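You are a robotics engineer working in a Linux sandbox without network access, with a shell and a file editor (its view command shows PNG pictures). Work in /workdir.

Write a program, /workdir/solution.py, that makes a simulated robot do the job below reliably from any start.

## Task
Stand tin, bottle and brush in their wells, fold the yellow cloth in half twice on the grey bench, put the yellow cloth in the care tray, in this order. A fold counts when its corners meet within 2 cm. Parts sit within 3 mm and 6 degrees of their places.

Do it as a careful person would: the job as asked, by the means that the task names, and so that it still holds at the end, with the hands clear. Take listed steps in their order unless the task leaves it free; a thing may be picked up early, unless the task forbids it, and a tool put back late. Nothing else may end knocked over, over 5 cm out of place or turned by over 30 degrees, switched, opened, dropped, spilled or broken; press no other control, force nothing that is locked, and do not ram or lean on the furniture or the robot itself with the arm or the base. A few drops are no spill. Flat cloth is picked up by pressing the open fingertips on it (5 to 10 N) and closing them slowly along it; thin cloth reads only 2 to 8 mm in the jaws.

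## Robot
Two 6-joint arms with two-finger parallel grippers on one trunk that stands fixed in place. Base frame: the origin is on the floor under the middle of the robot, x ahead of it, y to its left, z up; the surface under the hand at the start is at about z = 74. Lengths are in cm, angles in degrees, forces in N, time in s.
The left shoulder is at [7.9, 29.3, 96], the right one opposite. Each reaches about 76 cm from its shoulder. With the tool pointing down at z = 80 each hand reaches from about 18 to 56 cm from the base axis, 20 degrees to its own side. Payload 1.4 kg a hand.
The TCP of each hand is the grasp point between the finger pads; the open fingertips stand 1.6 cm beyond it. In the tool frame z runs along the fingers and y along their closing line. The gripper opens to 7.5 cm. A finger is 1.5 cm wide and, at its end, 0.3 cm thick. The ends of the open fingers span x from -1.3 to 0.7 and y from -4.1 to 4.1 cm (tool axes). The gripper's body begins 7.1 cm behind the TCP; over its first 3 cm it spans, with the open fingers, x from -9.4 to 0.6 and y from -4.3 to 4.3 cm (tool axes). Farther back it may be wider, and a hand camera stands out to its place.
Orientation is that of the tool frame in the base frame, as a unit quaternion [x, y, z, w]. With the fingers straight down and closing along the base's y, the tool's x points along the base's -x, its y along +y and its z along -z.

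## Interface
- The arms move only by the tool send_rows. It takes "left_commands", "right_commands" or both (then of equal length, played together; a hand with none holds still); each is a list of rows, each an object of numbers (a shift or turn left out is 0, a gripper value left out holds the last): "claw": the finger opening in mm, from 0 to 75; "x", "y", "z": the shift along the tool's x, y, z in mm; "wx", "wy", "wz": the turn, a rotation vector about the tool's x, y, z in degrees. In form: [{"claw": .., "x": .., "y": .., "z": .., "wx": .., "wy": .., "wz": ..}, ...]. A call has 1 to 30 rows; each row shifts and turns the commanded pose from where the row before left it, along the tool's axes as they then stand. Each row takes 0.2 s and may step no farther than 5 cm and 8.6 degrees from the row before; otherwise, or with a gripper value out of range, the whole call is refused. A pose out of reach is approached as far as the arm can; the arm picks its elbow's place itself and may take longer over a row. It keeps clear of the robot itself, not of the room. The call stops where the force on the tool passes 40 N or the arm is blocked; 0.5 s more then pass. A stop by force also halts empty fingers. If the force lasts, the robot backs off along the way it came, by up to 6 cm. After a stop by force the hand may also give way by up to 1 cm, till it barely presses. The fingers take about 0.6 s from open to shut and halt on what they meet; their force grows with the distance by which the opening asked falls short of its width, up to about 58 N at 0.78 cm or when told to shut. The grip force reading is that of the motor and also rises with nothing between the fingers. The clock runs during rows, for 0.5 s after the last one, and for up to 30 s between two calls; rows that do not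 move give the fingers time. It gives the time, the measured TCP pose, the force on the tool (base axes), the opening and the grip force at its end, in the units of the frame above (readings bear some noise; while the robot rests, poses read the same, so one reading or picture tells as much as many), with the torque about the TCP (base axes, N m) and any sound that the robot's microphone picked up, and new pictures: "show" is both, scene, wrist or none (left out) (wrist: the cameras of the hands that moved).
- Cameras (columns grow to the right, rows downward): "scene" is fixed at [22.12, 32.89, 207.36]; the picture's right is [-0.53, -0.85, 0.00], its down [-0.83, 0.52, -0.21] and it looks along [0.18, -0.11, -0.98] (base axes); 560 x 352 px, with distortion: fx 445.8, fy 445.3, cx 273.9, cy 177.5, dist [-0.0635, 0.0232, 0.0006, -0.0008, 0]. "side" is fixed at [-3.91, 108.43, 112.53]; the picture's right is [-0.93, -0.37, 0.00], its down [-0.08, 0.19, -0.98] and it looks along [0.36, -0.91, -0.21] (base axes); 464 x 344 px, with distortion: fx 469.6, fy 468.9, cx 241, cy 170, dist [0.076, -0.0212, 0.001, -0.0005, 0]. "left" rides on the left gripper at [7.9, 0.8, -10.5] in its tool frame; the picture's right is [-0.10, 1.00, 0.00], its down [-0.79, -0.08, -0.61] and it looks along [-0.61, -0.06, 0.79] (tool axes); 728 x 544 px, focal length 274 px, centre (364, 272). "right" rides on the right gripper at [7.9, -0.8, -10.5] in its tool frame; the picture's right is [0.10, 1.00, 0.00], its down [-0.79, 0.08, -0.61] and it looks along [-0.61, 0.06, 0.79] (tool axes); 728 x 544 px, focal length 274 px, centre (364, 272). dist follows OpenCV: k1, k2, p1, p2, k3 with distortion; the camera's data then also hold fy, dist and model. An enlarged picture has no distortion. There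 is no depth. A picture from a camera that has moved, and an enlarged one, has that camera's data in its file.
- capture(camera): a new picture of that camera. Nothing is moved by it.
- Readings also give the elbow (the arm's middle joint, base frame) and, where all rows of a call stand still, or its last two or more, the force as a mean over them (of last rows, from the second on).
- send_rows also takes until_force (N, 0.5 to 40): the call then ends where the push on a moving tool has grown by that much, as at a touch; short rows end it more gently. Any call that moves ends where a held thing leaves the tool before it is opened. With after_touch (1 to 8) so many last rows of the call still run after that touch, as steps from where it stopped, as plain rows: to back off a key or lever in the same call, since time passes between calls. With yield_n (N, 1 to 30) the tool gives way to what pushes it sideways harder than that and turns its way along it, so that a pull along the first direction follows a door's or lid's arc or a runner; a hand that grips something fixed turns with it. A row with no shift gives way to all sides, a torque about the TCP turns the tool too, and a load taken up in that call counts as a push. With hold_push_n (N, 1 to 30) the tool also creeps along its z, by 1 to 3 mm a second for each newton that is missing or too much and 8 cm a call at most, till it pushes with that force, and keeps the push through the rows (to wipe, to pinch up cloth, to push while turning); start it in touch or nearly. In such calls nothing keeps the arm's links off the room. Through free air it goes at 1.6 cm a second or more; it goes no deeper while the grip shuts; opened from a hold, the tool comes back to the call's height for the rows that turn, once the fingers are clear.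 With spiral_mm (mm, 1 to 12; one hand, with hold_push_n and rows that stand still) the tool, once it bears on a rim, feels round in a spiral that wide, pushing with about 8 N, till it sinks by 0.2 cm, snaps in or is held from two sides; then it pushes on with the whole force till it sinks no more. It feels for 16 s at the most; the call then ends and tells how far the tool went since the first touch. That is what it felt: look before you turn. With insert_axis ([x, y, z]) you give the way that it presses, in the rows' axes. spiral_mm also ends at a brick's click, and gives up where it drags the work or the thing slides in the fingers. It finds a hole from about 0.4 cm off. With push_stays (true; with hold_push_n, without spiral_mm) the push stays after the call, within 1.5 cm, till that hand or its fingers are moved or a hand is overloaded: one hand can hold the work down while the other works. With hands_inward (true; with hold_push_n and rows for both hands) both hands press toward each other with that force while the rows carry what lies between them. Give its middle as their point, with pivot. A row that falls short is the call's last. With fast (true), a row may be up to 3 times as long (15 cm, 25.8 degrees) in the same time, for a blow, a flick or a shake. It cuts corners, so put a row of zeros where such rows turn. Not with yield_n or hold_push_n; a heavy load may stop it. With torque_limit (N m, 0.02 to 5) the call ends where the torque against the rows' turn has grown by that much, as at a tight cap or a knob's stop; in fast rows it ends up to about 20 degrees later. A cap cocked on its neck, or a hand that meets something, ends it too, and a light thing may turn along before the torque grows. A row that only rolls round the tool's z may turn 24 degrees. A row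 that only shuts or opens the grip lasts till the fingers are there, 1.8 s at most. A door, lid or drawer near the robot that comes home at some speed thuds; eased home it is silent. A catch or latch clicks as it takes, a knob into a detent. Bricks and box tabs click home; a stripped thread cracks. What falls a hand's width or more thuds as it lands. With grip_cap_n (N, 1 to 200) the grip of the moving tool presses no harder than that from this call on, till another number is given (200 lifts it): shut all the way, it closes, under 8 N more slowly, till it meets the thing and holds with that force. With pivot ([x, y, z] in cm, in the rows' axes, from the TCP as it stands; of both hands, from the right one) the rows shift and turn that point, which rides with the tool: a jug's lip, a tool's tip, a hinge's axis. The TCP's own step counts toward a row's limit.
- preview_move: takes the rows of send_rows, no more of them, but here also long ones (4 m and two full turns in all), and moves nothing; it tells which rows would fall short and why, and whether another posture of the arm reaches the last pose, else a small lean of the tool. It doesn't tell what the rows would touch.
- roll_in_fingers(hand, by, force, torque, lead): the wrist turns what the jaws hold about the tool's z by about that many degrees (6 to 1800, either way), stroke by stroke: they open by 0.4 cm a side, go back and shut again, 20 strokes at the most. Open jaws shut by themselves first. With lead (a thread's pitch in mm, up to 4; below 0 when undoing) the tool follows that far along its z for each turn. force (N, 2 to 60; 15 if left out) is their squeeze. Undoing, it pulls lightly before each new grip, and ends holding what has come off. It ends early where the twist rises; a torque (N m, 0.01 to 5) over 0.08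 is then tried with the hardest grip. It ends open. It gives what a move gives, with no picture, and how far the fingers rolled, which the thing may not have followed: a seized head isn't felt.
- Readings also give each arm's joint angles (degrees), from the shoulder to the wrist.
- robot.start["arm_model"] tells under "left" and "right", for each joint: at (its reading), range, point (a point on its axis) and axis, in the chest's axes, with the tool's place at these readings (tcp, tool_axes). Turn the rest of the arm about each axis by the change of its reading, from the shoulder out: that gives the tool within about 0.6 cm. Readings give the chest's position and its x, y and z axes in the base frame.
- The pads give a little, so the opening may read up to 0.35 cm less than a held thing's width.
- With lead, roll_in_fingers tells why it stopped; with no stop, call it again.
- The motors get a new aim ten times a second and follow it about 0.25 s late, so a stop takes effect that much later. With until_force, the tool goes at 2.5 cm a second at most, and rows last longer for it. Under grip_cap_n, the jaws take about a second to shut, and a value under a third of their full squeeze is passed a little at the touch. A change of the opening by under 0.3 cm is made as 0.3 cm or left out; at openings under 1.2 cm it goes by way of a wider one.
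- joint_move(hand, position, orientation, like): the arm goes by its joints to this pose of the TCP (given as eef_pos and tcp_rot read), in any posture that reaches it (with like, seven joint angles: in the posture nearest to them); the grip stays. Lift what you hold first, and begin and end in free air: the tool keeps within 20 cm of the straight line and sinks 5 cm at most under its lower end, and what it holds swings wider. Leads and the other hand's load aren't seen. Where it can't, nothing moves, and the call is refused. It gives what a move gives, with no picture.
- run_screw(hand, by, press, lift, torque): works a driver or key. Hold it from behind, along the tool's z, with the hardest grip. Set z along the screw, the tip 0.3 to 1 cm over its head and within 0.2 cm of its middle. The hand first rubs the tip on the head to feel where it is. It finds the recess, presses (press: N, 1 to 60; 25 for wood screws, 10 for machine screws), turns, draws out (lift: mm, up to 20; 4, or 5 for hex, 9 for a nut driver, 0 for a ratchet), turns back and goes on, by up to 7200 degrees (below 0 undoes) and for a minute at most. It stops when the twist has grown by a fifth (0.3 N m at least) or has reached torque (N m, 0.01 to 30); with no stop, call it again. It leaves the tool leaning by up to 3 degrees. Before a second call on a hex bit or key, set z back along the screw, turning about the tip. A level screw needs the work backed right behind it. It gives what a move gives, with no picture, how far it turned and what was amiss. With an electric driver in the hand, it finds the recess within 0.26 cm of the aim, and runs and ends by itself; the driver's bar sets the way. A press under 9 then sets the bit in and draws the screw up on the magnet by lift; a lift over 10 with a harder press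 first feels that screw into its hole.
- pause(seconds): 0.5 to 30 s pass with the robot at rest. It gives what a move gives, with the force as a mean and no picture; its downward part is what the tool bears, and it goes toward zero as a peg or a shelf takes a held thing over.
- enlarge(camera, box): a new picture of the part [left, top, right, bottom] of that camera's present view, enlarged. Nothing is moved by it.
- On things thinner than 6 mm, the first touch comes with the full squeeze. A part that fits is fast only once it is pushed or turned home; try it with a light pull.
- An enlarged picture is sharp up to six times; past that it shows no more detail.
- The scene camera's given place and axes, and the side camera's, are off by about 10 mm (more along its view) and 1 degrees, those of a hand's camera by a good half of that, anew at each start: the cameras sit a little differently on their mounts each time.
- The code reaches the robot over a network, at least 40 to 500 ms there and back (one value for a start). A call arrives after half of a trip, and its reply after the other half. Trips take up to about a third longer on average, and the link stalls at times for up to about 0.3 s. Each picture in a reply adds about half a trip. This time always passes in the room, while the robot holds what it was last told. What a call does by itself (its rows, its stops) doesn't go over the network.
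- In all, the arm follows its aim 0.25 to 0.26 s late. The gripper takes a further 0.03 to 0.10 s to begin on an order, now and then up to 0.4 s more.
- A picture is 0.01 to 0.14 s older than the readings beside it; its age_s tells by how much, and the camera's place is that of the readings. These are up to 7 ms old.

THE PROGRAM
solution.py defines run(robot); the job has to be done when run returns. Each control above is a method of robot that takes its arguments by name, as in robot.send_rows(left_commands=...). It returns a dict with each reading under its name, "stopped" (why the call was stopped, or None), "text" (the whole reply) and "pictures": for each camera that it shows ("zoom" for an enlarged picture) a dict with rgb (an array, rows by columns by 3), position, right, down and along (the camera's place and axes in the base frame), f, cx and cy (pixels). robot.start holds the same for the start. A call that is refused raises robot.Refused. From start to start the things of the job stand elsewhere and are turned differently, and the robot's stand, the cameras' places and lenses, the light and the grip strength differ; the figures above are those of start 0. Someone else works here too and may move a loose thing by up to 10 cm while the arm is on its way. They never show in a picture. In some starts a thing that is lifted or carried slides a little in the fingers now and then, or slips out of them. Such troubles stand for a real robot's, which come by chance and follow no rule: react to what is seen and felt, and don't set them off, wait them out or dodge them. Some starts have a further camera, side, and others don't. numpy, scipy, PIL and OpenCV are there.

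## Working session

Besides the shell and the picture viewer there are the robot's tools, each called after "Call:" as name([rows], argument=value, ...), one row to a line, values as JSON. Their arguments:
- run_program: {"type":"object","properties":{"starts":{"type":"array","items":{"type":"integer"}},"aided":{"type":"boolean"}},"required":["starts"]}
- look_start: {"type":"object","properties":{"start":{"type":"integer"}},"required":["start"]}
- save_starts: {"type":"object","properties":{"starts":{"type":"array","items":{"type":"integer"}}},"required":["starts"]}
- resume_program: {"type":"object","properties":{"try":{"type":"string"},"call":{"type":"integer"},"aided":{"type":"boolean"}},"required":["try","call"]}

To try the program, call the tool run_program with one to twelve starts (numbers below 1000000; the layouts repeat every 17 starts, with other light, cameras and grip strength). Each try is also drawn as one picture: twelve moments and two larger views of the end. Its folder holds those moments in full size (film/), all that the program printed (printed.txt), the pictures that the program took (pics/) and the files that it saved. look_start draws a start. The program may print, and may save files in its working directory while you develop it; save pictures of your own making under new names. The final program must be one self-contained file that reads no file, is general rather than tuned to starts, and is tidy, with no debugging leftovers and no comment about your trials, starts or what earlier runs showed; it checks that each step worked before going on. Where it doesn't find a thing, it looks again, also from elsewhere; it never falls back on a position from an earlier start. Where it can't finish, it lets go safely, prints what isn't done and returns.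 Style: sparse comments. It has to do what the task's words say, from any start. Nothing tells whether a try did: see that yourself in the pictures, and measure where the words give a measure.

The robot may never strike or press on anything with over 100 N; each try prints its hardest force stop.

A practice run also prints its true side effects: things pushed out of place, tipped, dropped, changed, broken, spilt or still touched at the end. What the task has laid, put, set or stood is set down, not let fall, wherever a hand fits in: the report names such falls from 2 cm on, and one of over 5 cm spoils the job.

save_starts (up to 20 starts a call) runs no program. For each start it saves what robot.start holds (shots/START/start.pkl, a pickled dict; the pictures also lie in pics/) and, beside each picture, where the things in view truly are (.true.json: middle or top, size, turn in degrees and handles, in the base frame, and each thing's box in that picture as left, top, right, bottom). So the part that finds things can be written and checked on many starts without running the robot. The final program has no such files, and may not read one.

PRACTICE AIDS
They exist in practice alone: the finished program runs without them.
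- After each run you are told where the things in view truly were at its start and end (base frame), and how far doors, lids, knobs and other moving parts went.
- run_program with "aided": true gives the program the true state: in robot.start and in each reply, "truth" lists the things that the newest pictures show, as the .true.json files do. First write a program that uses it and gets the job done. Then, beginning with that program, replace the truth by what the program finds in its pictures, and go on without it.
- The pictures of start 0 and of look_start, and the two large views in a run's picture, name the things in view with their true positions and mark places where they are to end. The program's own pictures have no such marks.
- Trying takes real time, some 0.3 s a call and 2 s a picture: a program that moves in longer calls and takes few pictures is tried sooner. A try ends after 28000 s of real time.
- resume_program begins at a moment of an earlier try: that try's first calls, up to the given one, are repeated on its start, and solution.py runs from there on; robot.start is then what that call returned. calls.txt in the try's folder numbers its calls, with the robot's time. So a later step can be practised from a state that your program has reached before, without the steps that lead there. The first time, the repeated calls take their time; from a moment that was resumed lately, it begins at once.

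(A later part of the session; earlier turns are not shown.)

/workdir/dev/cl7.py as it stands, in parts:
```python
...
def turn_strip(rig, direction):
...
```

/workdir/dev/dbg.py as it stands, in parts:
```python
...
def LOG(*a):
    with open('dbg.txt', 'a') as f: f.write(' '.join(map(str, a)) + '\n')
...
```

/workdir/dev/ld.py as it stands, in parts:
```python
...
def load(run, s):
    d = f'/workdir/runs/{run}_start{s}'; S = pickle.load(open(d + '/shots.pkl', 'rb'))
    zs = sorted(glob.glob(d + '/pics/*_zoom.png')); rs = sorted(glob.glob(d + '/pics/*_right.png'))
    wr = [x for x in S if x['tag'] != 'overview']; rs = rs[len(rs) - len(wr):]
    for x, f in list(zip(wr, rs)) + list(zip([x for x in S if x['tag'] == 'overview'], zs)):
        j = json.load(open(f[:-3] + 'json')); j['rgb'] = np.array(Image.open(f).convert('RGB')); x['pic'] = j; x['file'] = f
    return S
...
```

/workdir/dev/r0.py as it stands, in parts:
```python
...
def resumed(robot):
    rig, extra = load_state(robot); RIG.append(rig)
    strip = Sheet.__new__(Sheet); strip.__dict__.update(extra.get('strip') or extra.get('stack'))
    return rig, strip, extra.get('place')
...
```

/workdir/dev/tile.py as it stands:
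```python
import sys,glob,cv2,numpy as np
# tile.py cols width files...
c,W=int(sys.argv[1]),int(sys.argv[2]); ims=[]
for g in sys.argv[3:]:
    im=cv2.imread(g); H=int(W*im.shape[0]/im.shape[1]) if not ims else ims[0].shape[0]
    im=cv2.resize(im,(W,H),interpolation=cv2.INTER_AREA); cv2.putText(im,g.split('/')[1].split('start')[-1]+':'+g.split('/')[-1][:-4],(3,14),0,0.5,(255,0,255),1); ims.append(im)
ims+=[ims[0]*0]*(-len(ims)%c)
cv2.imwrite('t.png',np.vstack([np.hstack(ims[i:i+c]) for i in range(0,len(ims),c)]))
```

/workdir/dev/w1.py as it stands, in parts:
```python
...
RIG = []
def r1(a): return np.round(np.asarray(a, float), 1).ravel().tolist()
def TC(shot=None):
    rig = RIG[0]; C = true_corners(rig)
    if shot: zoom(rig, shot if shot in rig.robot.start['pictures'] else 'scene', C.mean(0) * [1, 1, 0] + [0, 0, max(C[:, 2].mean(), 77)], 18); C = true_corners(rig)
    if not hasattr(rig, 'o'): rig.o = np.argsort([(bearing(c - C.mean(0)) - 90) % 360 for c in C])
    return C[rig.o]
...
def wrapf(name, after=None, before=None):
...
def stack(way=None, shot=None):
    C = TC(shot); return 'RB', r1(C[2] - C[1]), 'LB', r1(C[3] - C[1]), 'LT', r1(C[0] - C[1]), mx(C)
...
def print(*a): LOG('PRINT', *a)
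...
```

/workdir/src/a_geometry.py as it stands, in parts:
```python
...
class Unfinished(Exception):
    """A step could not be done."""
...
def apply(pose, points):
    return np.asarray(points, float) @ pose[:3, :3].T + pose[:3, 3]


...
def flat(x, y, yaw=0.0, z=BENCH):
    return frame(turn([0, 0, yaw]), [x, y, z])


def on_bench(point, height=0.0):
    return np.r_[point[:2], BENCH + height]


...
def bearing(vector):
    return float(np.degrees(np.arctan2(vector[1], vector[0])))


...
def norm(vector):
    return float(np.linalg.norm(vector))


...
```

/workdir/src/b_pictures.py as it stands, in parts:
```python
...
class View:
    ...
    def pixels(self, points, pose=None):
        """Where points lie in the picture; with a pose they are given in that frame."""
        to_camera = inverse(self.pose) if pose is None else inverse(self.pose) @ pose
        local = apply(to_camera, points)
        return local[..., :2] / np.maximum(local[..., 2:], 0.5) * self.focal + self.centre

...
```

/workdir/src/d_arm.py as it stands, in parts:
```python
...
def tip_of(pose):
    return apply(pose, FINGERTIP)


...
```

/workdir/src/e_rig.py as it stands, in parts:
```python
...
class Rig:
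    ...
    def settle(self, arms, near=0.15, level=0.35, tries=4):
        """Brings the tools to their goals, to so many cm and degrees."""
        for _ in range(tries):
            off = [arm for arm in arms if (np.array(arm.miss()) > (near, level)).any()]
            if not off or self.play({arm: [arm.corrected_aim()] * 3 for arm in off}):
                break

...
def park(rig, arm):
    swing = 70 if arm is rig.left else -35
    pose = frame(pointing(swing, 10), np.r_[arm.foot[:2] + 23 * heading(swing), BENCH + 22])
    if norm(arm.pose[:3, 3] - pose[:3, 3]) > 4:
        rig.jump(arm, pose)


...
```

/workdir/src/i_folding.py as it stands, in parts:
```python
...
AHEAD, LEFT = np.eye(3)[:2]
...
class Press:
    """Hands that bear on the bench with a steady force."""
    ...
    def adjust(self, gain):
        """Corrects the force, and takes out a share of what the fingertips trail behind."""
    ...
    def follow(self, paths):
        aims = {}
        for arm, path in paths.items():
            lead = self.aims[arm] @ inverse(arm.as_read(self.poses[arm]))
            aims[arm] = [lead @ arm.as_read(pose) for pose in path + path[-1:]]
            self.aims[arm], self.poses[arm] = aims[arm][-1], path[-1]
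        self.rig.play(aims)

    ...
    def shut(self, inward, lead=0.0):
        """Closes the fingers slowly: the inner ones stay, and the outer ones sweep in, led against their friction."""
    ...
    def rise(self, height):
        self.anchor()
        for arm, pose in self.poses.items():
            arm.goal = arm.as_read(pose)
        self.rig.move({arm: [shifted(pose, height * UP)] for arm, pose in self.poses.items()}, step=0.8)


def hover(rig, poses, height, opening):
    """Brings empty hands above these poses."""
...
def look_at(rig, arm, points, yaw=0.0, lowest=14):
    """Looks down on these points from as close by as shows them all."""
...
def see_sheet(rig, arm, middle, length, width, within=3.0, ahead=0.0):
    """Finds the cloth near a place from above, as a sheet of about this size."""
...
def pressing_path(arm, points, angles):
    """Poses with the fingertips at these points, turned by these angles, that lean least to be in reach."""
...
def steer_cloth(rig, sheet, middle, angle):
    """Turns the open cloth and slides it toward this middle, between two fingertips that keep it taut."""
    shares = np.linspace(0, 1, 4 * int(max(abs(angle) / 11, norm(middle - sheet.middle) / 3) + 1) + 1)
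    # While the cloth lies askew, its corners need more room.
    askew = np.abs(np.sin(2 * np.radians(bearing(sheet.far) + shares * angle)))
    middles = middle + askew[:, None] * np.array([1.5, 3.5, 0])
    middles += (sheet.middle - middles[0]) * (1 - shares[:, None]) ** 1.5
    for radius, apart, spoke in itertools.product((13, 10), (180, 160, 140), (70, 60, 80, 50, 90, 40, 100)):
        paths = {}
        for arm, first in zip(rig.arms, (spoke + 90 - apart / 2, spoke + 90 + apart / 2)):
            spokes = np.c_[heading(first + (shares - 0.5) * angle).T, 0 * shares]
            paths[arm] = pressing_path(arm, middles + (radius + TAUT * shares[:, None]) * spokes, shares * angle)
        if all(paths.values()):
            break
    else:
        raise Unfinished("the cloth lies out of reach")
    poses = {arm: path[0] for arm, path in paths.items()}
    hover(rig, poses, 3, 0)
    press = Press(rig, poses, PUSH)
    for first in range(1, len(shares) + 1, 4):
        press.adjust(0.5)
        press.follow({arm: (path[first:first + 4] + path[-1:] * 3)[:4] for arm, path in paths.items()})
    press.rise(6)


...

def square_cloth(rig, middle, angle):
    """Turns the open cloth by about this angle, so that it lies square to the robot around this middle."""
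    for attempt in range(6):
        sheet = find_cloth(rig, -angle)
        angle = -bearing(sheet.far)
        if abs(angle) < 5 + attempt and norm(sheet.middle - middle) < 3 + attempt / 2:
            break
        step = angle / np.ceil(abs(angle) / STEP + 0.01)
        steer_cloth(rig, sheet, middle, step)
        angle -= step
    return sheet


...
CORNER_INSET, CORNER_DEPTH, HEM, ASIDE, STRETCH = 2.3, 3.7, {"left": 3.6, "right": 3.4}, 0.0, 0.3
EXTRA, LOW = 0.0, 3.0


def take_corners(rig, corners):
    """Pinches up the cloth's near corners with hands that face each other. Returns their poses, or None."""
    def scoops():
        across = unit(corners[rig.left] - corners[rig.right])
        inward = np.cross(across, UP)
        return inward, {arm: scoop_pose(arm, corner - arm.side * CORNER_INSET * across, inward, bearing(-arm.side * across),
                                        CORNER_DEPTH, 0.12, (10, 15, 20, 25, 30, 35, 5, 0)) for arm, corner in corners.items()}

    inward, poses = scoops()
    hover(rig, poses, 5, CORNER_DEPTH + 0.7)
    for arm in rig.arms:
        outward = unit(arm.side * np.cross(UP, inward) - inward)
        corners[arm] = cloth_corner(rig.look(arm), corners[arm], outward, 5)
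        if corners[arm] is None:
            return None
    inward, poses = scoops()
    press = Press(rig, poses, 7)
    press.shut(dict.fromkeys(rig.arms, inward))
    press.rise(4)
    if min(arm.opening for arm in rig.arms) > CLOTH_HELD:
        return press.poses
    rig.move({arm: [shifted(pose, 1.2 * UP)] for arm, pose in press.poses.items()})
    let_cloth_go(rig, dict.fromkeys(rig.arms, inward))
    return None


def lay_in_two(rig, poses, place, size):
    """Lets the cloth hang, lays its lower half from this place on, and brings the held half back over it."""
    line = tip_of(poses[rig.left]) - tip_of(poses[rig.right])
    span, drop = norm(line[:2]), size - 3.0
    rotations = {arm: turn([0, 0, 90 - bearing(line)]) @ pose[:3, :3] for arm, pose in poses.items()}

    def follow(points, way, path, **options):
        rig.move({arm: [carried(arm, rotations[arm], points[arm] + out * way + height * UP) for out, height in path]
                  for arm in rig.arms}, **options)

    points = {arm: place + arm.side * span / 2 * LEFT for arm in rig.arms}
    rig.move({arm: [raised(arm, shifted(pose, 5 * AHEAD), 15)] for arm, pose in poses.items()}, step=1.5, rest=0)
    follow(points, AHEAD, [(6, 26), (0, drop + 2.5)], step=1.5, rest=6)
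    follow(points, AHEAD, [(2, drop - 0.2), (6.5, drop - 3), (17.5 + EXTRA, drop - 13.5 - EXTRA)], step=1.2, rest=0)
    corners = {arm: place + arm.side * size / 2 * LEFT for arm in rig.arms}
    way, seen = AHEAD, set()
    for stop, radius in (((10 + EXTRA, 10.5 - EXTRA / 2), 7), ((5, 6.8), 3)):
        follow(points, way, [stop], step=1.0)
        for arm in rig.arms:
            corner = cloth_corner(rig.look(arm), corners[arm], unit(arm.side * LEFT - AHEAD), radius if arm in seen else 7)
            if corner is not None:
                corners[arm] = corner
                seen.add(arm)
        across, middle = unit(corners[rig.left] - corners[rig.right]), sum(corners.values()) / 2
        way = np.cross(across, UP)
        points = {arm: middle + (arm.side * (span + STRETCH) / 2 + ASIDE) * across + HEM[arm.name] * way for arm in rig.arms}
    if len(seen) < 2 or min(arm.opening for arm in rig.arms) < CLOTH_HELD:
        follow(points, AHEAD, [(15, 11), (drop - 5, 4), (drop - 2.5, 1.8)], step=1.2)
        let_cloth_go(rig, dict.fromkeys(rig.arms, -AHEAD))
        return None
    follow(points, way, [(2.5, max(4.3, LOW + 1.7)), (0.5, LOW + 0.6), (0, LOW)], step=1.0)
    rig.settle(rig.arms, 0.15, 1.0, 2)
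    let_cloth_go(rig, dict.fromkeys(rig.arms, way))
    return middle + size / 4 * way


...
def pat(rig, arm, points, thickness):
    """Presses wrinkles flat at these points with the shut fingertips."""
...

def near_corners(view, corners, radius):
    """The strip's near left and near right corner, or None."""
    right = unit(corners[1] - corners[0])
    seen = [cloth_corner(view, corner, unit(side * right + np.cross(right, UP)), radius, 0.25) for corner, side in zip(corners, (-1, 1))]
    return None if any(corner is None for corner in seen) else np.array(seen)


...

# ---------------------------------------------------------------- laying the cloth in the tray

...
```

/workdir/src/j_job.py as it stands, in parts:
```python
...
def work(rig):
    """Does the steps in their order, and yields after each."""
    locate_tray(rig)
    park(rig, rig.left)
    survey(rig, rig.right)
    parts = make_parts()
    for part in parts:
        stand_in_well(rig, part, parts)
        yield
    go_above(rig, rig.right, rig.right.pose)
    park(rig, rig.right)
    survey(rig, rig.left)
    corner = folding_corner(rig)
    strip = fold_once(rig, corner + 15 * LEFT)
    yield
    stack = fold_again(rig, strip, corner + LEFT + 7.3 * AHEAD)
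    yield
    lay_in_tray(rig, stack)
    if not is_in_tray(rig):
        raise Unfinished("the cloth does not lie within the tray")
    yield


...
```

View /workdir/t.png

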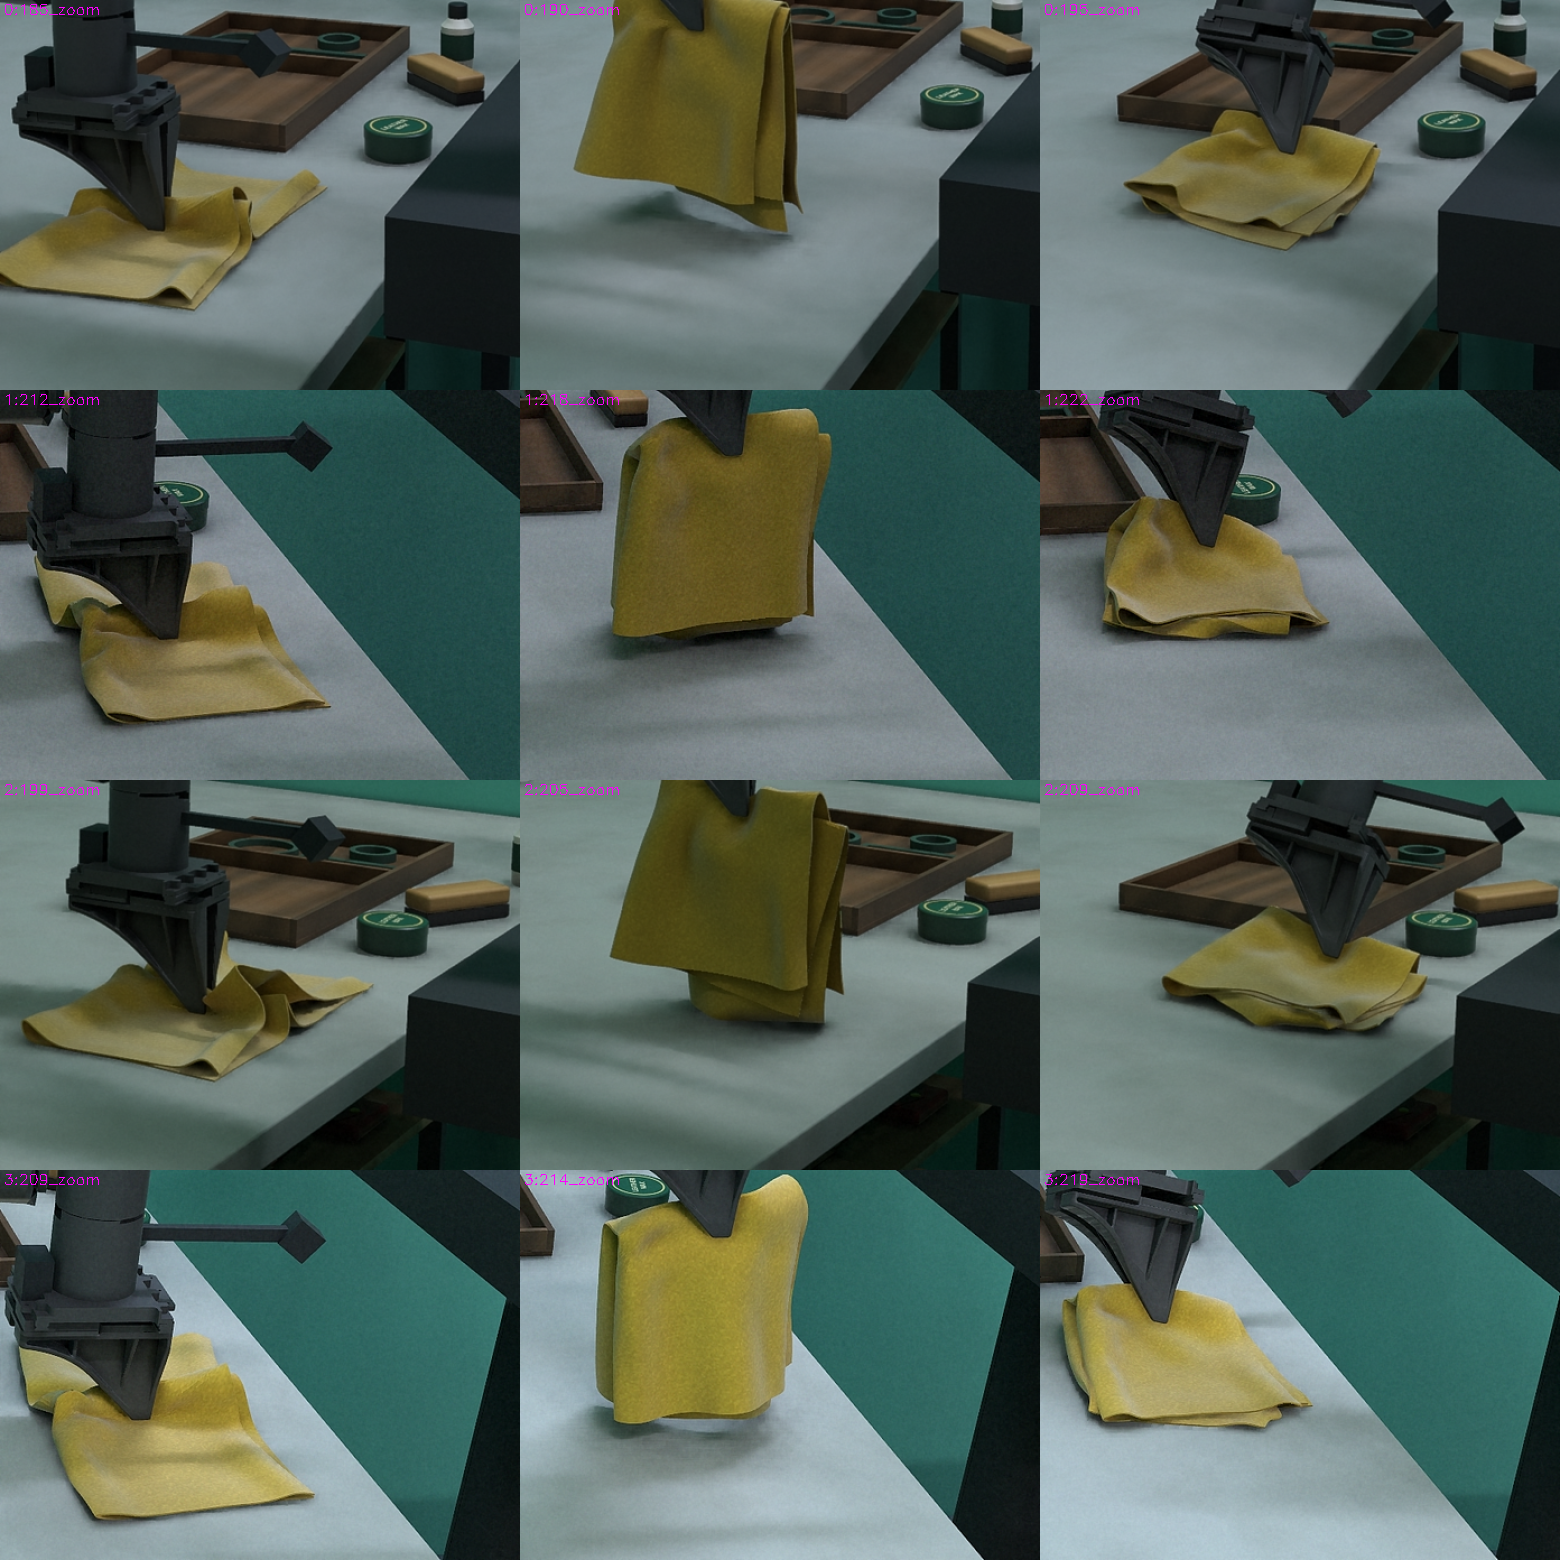

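```bash
cd /workdir && cp -r src bak/src_n && cat src/h_cloth.py && cat dev/r0.py dev/r2.py dev/r3.py | head -120; cat dev/states.sh; python3 - <<'E'
import json,glob
f=sorted(glob.glob('shots/5/pics/*scene*.true.json'))[0]
for t in json.load(open(f)) if isinstance(json.load(open(f)),list) else json.load(open(f)).get('things',[]):
    if 'cloth' in t['name']: print(t)
E
```

```text
# ---------------------------------------------------------------- seeing the cloth and the bench

def outlines(view, mask, blocked, z):
    """The outlines of a mask's patches on a level, largest first, without their blocked parts."""
    mask = cv2.morphologyEx((mask & (view.hidden == 0)).astype(np.uint8), cv2.MORPH_OPEN, np.ones((3, 3), np.uint8))
    contours = cv2.findContours(mask, cv2.RETR_EXTERNAL, cv2.CHAIN_APPROX_NONE)[0]
    blocked = np.pad((view.hidden | blocked)[1:-1, 1:-1], 1, constant_values=1)
    blocked = cv2.dilate(blocked, np.ones((5, 5), np.uint8))
    patches = []
    for contour in sorted(contours, key=cv2.contourArea, reverse=True)[:5]:
        pixels = contour[blocked[contour[:, 0, 1], contour[:, 0, 0]] == 0, 0]
        points = view.on_level(pixels, z)
        points = points[(apply(inverse(view.pose), points)[:, 2] > 0) & (np.abs(points[:, :2] - (45, 15)) < 55).all(1)]
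        if len(points) > 30:
            points[:, 2] = BENCH
            patches.append(points[np.unique(np.rint(points / 0.15), axis=0, return_index=True)[1]])
    return patches


def cloth_patches(view, height=0.15):
    return outlines(view, is_yellow(view.rgb), False, BENCH + height)


def cloth_outline(view, height=0.15):
    return (cloth_patches(view, height) + [np.zeros((0, 3))])[0]


def fit_side(outline, start, end, width):
    """The straight part of an outline near a line, as a point and a direction, or None."""
    middle, along = (start + end) / 2, unit(end - start)
    across = np.cross(UP, along)
    run, off = (outline - middle) @ along, (outline - middle) @ across
    near = (np.abs(run) < norm(end - start) / 2) & (np.abs(off) < width)
    run, off = run[near], off[near]
    if len(run) < 12:
        return None
    slopes, offsets = np.mgrid[-0.3:0.31:0.02, -width:width:0.1].reshape(2, -1)
    votes = np.maximum(1 - ((off - slopes[:, None] * run - offsets[:, None]) / 0.35) ** 2, 0).sum(1)
    best = (votes * (1 - np.abs(slopes))).argmax()
    close = np.abs(off - slopes[best] * run - offsets[best]) < 0.4
    if close.sum() < 12 or np.ptp(run[close]) < 2:
        return None
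    slope, offset = np.polyfit(run[close], off[close], 1)
    return middle + offset * across, unit(along + slope * across)


def crossing(first, second):
    (point, along), (other, way) = first, second
    return point + along * np.cross(other - point, way)[2] / np.cross(along, way)[2]


def bench_edge(view, start, end, width):
    """The bench's edge near a line, as a point and a direction, or None."""
    cloth = cv2.dilate(is_yellow(view.rgb).astype(np.uint8), np.ones((7, 7), np.uint8))
    patches = outlines(view, (view.rgb.min(-1) > 0.52) | (cloth > 0), cloth, BENCH)
    return fit_side(patches[0], start, end, width) if patches else None


def cloth_corner(view, guess, outward, radius, height=0.15):
    """The cloth's outermost corner near a guess, or None."""
    outline = cloth_outline(view, height)
    near = outline[np.linalg.norm(outline - guess, axis=1) < radius]
    if len(near) < 15:
        return None
    corner = near[(near @ outward).argmax()]
    around = outline[np.linalg.norm(outline - corner, axis=1) < 2.5] - corner
    aside = around @ np.cross(UP, outward)
    return corner if aside.min() < -1 and aside.max() > 1 and (around @ outward).max() < 0.2 else None


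class Sheet:
    """A four-sided outline. Its corners are near left, near right, far right and far left, seen along a bearing."""

    def __init__(self, outline, ahead=0.0):
        box = cv2.boxPoints(cv2.minAreaRect(outline[:, :2].astype(np.float32))).astype(float)
        order = np.argsort([(bearing(corner - box.mean(0)) - 90 - ahead) % 360 for corner in box])
        box = np.c_[box, np.full(4, BENCH)][order]
        sides = [fit_side(outline, start, end, 2.0) or (start, unit(end - start))
                 for start, end in zip(box, np.roll(box, -1, 0))]
        self.corners = a, b, c, d = np.array([crossing(sides[k - 1], sides[k]) for k in range(4)])
        self.middle, self.outline = self.corners.mean(0), outline
        self.length, self.width = norm(b + c - a - d) / 2, norm(c + d - a - b) / 2
        self.right = unit(b + c - a - d)
        self.far = np.cross(UP, self.right)

    def measures(self, length, width, within):
        return abs(self.length - length) < within and abs(self.width - width) < within
# resumed experiments: common part
def resumed(robot):
    rig, extra = load_state(robot); RIG.append(rig)
    strip = Sheet.__new__(Sheet); strip.__dict__.update(extra.get('strip') or extra.get('stack'))
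    return rig, strip, extra.get('place')
def pairs(tag, shot=None):
    C = TC(shot); LOG(tag, 'L', r1(C[0] - C[3]), 'R', r1(C[1] - C[2]), 'RB-LB', r1(C[2] - C[3]), mx(C)); return C
OPEN, ROLL, ACROSS = 7.4, 40, 0.0
def top(rig, middle, tag):
    view = look_at(rig, rig.left, [middle + [-10, -10, 0], middle + [10, 10, 0], middle + [10, -10, 0], middle + [-10, 10, 0]])
    u = view.pixels(np.array([middle]))[0]; u = np.clip(u - [0, 20], [200, 150], [528, 394]).astype(int)
    rig.robot.enlarge(camera='left', box=[int(u[0] - 200), int(u[1] - 150), int(u[0] + 200), int(u[1] + 150)]); LOG(tag, four()); return view
def four(shot=None):
    C = TC(shot); return 'RB', r1(C[2] - C[1]), 'LB', r1(C[3] - C[1]), 'LT', r1(C[0] - C[1]), mx(C)
def tipr(arm, shot=None): return r1(TC(shot) - tip_of(arm.pose))
def fold_middle(rig, strip, place):
    arm, far, way = rig.left, strip.far, strip.right
    point = strip.middle + ACROSS * far
    C = TC(); LOG('MIDDLE', r1((point - C.mean(0))[:2]))
    pose = carried(arm, pointing(bearing(far)), point + 0.3 * UP)
    hover(rig, {arm: pose}, 4, OPEN)
    press = Press(rig, {arm: pose}, 10); press.shut({arm: 0 * way}); peek(rig, arm); LOG('SHUT', arm.opening, tipr(arm, 'side'))
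    press.rise(3)
    end = point + ((place - point) @ way - OPEN / 2) * way
    def follow(path, **o):
        rig.move({arm: [carried(arm, turn(roll * far) @ pointing(bearing(far)), end - back * way + h * UP) for back, h, roll in path]}, **o)
    follow([(12, 8, 0), (17, 16, 0)], step=1.2, rest=5); peek(rig, arm); LOG('HANG', arm.opening, tipr(arm, 'side'))
    follow([(19, 15, 0), (16, 12, 0), (11, 9, 10)], step=1.0); peek(rig, arm); LOG('BRUSH', tipr(arm, 'side'))
    follow([(5, 4.5, ROLL * 0.7), (1, 2.3, ROLL), (0, 2.0, ROLL)], step=1.0); peek(rig, arm); LOG('LAID', four('side'))
    rig.grip([arm], [1.3, 2, 2.5, 2.5, 2.5])
    follow([(-3, 4.5, ROLL), (-5, 9, ROLL / 2)], step=1.0); LOG('LETGO', four('side'))
    top(rig, end - 4 * way, 'TOP')
@guarded
def run(robot):
    rig, strip, place = resumed(robot); pairs('START')
    fold_middle(rig, strip, strip.corners[1] + LEFT)
#!/bin/bash
# states.sh files... -> dev/states.py
echo "STATES = [" > dev/states.py; for f in "$@"; do echo "'$(cat $f)'," >> dev/states.py; done; echo "]" >> dev/states.py
{'name': 'yellow cloth', 'centre': [54.2, 11.4, 74.1], 'corners': [[38.6, -3.2, 74.1], [69.0, -3.7, 74.1], [68.9, 26.6, 74.1], [38.5, 27.0, 74.1]], 'top_z': 74.2, 'own_corners': [[38.5, 27.0, 74.1], [38.6, -3.2, 74.1], [69.0, -3.7, 74.1], [68.9, 26.6, 74.1]], 'lies_open': 1.0, 'box': [230, 103, 303, 168]}
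```

```bash
cd /workdir && python3 - <<'E'
import re
s=open('src/i_folding.py').read()
old=s[s.index("    poses = {arm: path[0] for arm, path in paths.items()}\n    hover(rig, poses, 3, 0)"):s.index("def square_cloth")]
new='''    slide_along(rig, paths)


def slide_along(rig, paths):
    poses = {arm: path[0] for arm, path in paths.items()}
    hover(rig, poses, 3, 0)
    press = Press(rig, poses, PUSH)
    for first in range(1, len(paths[rig.left]) + 1, 4):
        press.adjust(0.5)
        press.follow({arm: (path[first:first + 4] + path[-1:] * 3)[:4] for arm, path in paths.items()})
    press.rise(6)


TAUT, PUSH = 0.5, 4


'''
s=s.replace(old,new)
s=s.replace('''def take_corners(rig, corners):''','''def take_corners(rig, corners, thickness=0.12, leans=(10, 15, 20, 25, 30, 35, 5, 0)):''')
s=s.replace('''CORNER_DEPTH, 0.12, (10, 15, 20, 25, 30, 35, 5, 0)) for arm''','''CORNER_DEPTH, thickness, leans) for arm''')
s=s.replace('''    press = Press(rig, poses, 7)
    press.shut(dict.fromkeys(rig.arms, inward))
''','''    press = Press(rig, poses, CORNER_FORCE)
    press.shut(dict.fromkeys(rig.arms, inward))
    note("SHUT")
''')
s=s.replace("EXTRA, LOW = 0.0, 3.0","EXTRA, LOW, CORNER_FORCE = 0.0, 3.0, 7")
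s=s.replace("def lay_in_two(rig, poses, place, size):","def lay_in_two(rig, poses, place, size, width):")
s=s.replace("corners = {arm: place + arm.side * size / 2 * LEFT for arm in rig.arms}","corners = {arm: place + arm.side * width / 2 * LEFT for arm in rig.arms}")
s=s.replace("lay_in_two(rig, poses, place, size)\n","lay_in_two(rig, poses, place, size, size)\n")
s=s.replace('''step=1.5, rest=6)
    follow(points, AHEAD, [(2, drop''','''step=1.5, rest=6)
    note("HANG")
    follow(points, AHEAD, [(2, drop''')
s=s.replace('''        follow(points, way, [stop], step=1.0)
''','''        follow(points, way, [stop], step=1.0)
        note("STOP")
''')
s=s.replace('''    rig.settle(rig.arms, 0.15, 1.0, 2)
    let_cloth_go''','''    rig.settle(rig.arms, 0.15, 1.0, 2)
    note("LAID")
    let_cloth_go''')
a=s.index("def near_corners"); b=s.index("# ---------------------------------------------------------------- laying the cloth")
s=s[:a]+'''def turn_strip(rig, strip, middle, angle):
    """Turns the strip clockwise and slides it to this middle, with a fingertip near each end."""
    shares = np.linspace(0, 1, 4 * int(max(abs(angle) / 11, norm(middle - strip.middle) / 3) + 1) + 1)
    places = [flat(*(strip.middle + (middle - strip.middle) * (1 - (1 - share) ** 1.5))[:2], bearing(strip.far) + share * angle) for share in shares]
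    for radius in (12, 10.5, 9):
        paths = {arm: pressing_path(arm, np.array([apply(place, [LEADING[arm.name], arm.side * (radius + TAUT * share), 0])
                                                   for place, share in zip(places, shares)]), shares * angle) for arm in rig.arms}
        if all(paths.values()):
            return slide_along(rig, paths)
    raise Unfinished("the strip lies out of reach")


LEADING, END_LEANS, TURN_TO = {"left": 1.5, "right": -3.5}, (30, 35), -90


def fold_again(rig, strip, place):
    """Turns the strip to point ahead, and folds it so that its ends meet at this place. Returns the stack."""
    length, width = strip.length, strip.width
    if PAT_RIDGES:
        pat(rig, rig.left, [corner + 2.3 * strip.far + 2 * side * strip.right for corner, side in zip(strip.corners, (1, -1))], 0.25)
    middle = place + 12.5 * AHEAD + 4 * LEFT
    turn_strip(rig, strip, middle, TURN_TO - bearing(strip.far))
    for attempt in range(4):
        park(rig, rig.right)
        strip = see_sheet(rig, rig.left, middle, width, length, ahead=TURN_TO + 90)
        poses = take_corners(rig, dict(zip(rig.arms, strip.corners)), 0.25, END_LEANS)
        laid = None if poses is None else lay_in_two(rig, poses, place, length, width)
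        if laid is not None:
            park(rig, rig.right)
            return see_sheet(rig, rig.left, laid, width, length / 2)
    raise Unfinished("the cloth could not be folded a second time")


'''+s[b:]
open('src/i_folding.py','w').write(s)
s=open('src/j_job.py').read()
s=s.replace("corner + LEFT + 7.3 * AHEAD","corner + 7.5 * LEFT")
open('src/j_job.py','w').write(s)
E
cat > dev/r4.py <<'E'
def layers(C): return 'L', r1(C[0] - C[3]), 'R', r1(C[1] - C[2])
def note(tag):
    rig = RIG[0]; C = TC('side')
    if tag in ('SHUT', 'HANG'): LOG(tag, rig.left.opening, rig.right.opening, 'held', r1(C[[1, 2]] - tip_of(rig.left.pose)), 'low', r1(C[[0, 3]] - tip_of(rig.left.pose)))
    else: LOG(tag, layers(C), stack())
wrapf('turn_strip', lambda r, b, rig, *a: (layers(TC('side')), 'dir', round(bearing(TC()[3] - TC()[2])), r1(TC())))
def top(rig, middle, tag):
    view = look_at(rig, rig.left, [middle + [-10, -10, 0], middle + [10, 10, 0], middle + [10, -10, 0], middle + [-10, 10, 0]])
    u = view.pixels(np.array([middle]))[0]; u = np.clip(u - [0, 20], [200, 150], [528, 394]).astype(int)
    rig.robot.enlarge(camera='left', box=[int(u[0] - 200), int(u[1] - 150), int(u[0] + 200), int(u[1] + 150)]); LOG(tag, stack()); return view
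PAT_RIDGES = 1
@guarded
def run(robot):
    rig, strip, place = resumed(robot); LOG('START', layers(TC()))
    st = fold_again(rig, strip, on_bench([38, 4.5]))
    top(rig, st.middle, 'TOP')
E
dev/build.sh dev/dbg.py dev/w1.py dev/states.py dev/r0.py dev/r4.py && python3 -c "import solution"
```

```text
(no output)
```

Call:
resume_program(try="053_start5", call=147, aided=true)

```text
start 5: the program ran to its end; ended at 306 s after 91 calls; force stops 0; side effects: none; picture: runs/062_start5/film.png
truly, at the start (base frame, cm): green wax tin middle [39.3, -16.3, 75.2], turned -105.0 degrees; wooden polishing brush middle [40.0, -29.9, 75.4], turned 47.0 degrees; leather cream bottle middle [40.9, -39.4, 77.4], turned -84.0 degrees; yellow cloth middle [54.2, 11.4, 74.1], its own corners [[38.5, 27.0, 74.1], [38.6, -3.2, 74.1], [69.0, -3.7, 74.1], [68.9, 26.6, 74.1]], 100% lying open; grey bench top [73.7, -9.7, 74.0], turned -90.0 degrees; care tray top [57.5, -17.0, 74.6], turned -90.0 degrees
truly, at the end (base frame, cm): green wax tin middle [39.3, -16.3, 75.2], turned -105.0 degrees; wooden polishing brush middle [40.0, -29.9, 75.4], turned 47.0 degrees; leather cream bottle middle [40.9, -39.4, 77.4], turned -84.0 degrees; yellow cloth middle [43.1, -0.3, 74.9], its own corners [[35.8, 6.3, 74.1], [36.9, 6.3, 74.6], [32.7, 2.1, 74.1], [37.6, 7.6, 74.9]], 28% lying open; grey bench top [73.7, -9.7, 74.0], turned -90.0 degrees; care tray top [57.5, -17.0, 74.6], turned -90.0 degrees; wooden care tray middle [57.5, -24.2, 75.2], turned -90.0 degrees
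```

```bash
cd /workdir; grep -v '^  #' runs/062_start5/dbg.txt | cut -c1-260; grep -E "meet|reach|SHORT" runs/062_start5/dbg.txt | head; python3 dev/tile.py 3 520 runs/062_start5/pics/*_zoom.png
```

```text
resumed, off by [-0.01  0.01 -0.01  0.   -0.01 -0.02]
START ('L', [0.4, -0.6, 0.4], 'R', [0.2, -0.2, 0.1])
PAT ([-0.3, -0.7, 0.1], [-0.0, -0.2, 0.2])
SHORT ['left hand out of reach, approached as far as the arm can: row 3 (row 3: the arm would meet the other arm; short by 0.4 cm and 2.0 degrees)']
SHORT ['left hand out of reach, approached as far as the arm can: row 1 (row 1: the arm would meet the other arm; short by 2.7 cm and 6.0 degrees)']
SHORT ['left hand out of reach, approached as far as the arm can: row 1 (row 1: the arm would meet the other arm; short by 1.1 cm and 3.0 degrees)', 'right hand out of reach, approached as far as the arm can: row 1 (row 1: the arm would meet the other arm; sho
SHORT ['right hand out of reach, approached as far as the arm can: row 1 (row 1: the arm would meet the other arm; short by 3.6 cm and 1.0 degrees)']
SHORT ['right hand out of reach, approached as far as the arm can: row 1 (row 1: the arm would meet the other arm; short by 4.5 cm and 1.0 degrees)']
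TURN_STRIP (('L', [-0.6, 0.4, 0.0], 'R', [-0.5, 0.3, 0.2]), 'dir', 4, [63.8, 16.9, 74.1, 34.0, 14.7, 74.3, 34.5, 14.4, 74.1, 64.4, 16.5, 74.1])
SEE_SHEET [14.3, 28.8]
CLOTH_CORNER [(1, [-0.1, 0.0], [0.2]), (2, [-0.6, 0.1], [0.1])]
CLOTH_CORNER []
SHUT 0.43 0.47 held [-0.5, 1.4, -0.2, -0.3, 1.2, -0.1] low [25.1, 6.8, -0.2, 25.7, 6.5, -0.2]
wrapper take_corners TypeError('<lambda>() takes 4 positional arguments but 6 were given')
HANG 0.22 0.43 held [0.3, 1.8, -0.3, 0.4, 1.5, -0.2] low [1.3, 1.4, -25.9, -0.6, -4.7, -28.8]
STOP ('L', [4.7, 5.8, 0.8], 'R', [0.0, 0.3, -0.1]) ('RB', [-0.0, -0.3, 0.1], 'LB', [-13.0, -7.6, -9.6], 'LT', [-8.3, -1.8, -8.8], 'max 17.9')
CLOTH_CORNER [(0, [-0.0, -0.7], [0.9])]
CLOTH_CORNER []
STOP ('L', [4.7, 5.7, 0.8], 'R', [-0.1, 0.2, -0.1]) ('RB', [0.1, -0.2, 0.1], 'LB', [-13.0, -4.1, -6.3], 'LT', [-8.3, 1.6, -5.5], 'max 15.1')
CLOTH_CORNER [(0, [-0.3, -0.6], [0.9])]
CLOTH_CORNER []
LAID ('L', [4.9, 5.6, 0.8], 'R', [-0.1, 0.3, -0.1]) ('RB', [0.1, -0.3, 0.1], 'LB', [-8.1, -4.7, -2.6], 'LT', [-3.2, 0.9, -1.8], 'max 9.7')
LAY_IN_TWO (True, ([4.9, 5.5, 0.8], [-1.1, 0.0, -0.5]))
SEE_SHEET [15.3, 17.5]
FOLD_AGAIN ('RB', [1.1, -0.0, 0.5], 'LB', [-3.1, -4.2, 0.0], 'LT', [1.8, 1.3, 0.8], 'max 7.4')
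TOP ('RB', [1.1, -0.0, 0.5], 'LB', [-3.1, -4.2, 0.0], 'LT', [1.8, 1.3, 0.8], 'max 7.4')
SHORT ['left hand out of reach, approached as far as the arm can: row 3 (row 3: the arm would meet the other arm; short by 0.4 cm and 2.0 degrees)']
SHORT ['left hand out of reach, approached as far as the arm can: row 1 (row 1: the arm would meet the other arm; short by 2.7 cm and 6.0 degrees)']
SHORT ['left hand out of reach, approached as far as the arm can: row 1 (row 1: the arm would meet the other arm; short by 1.1 cm and 3.0 degrees)', 'right hand out of reach, approached as far as the arm can: row 1 (row 1: the arm would meet the other arm; short by 1.5 cm and 1.0 degrees)']
SHORT ['right hand out of reach, approached as far as the arm can: row 1 (row 1: the arm would meet the other arm; short by 3.6 cm and 1.0 degrees)']
SHORT ['right hand out of reach, approached as far as the arm can: row 1 (row 1: the arm would meet the other arm; short by 4.5 cm and 1.0 degrees)']
```

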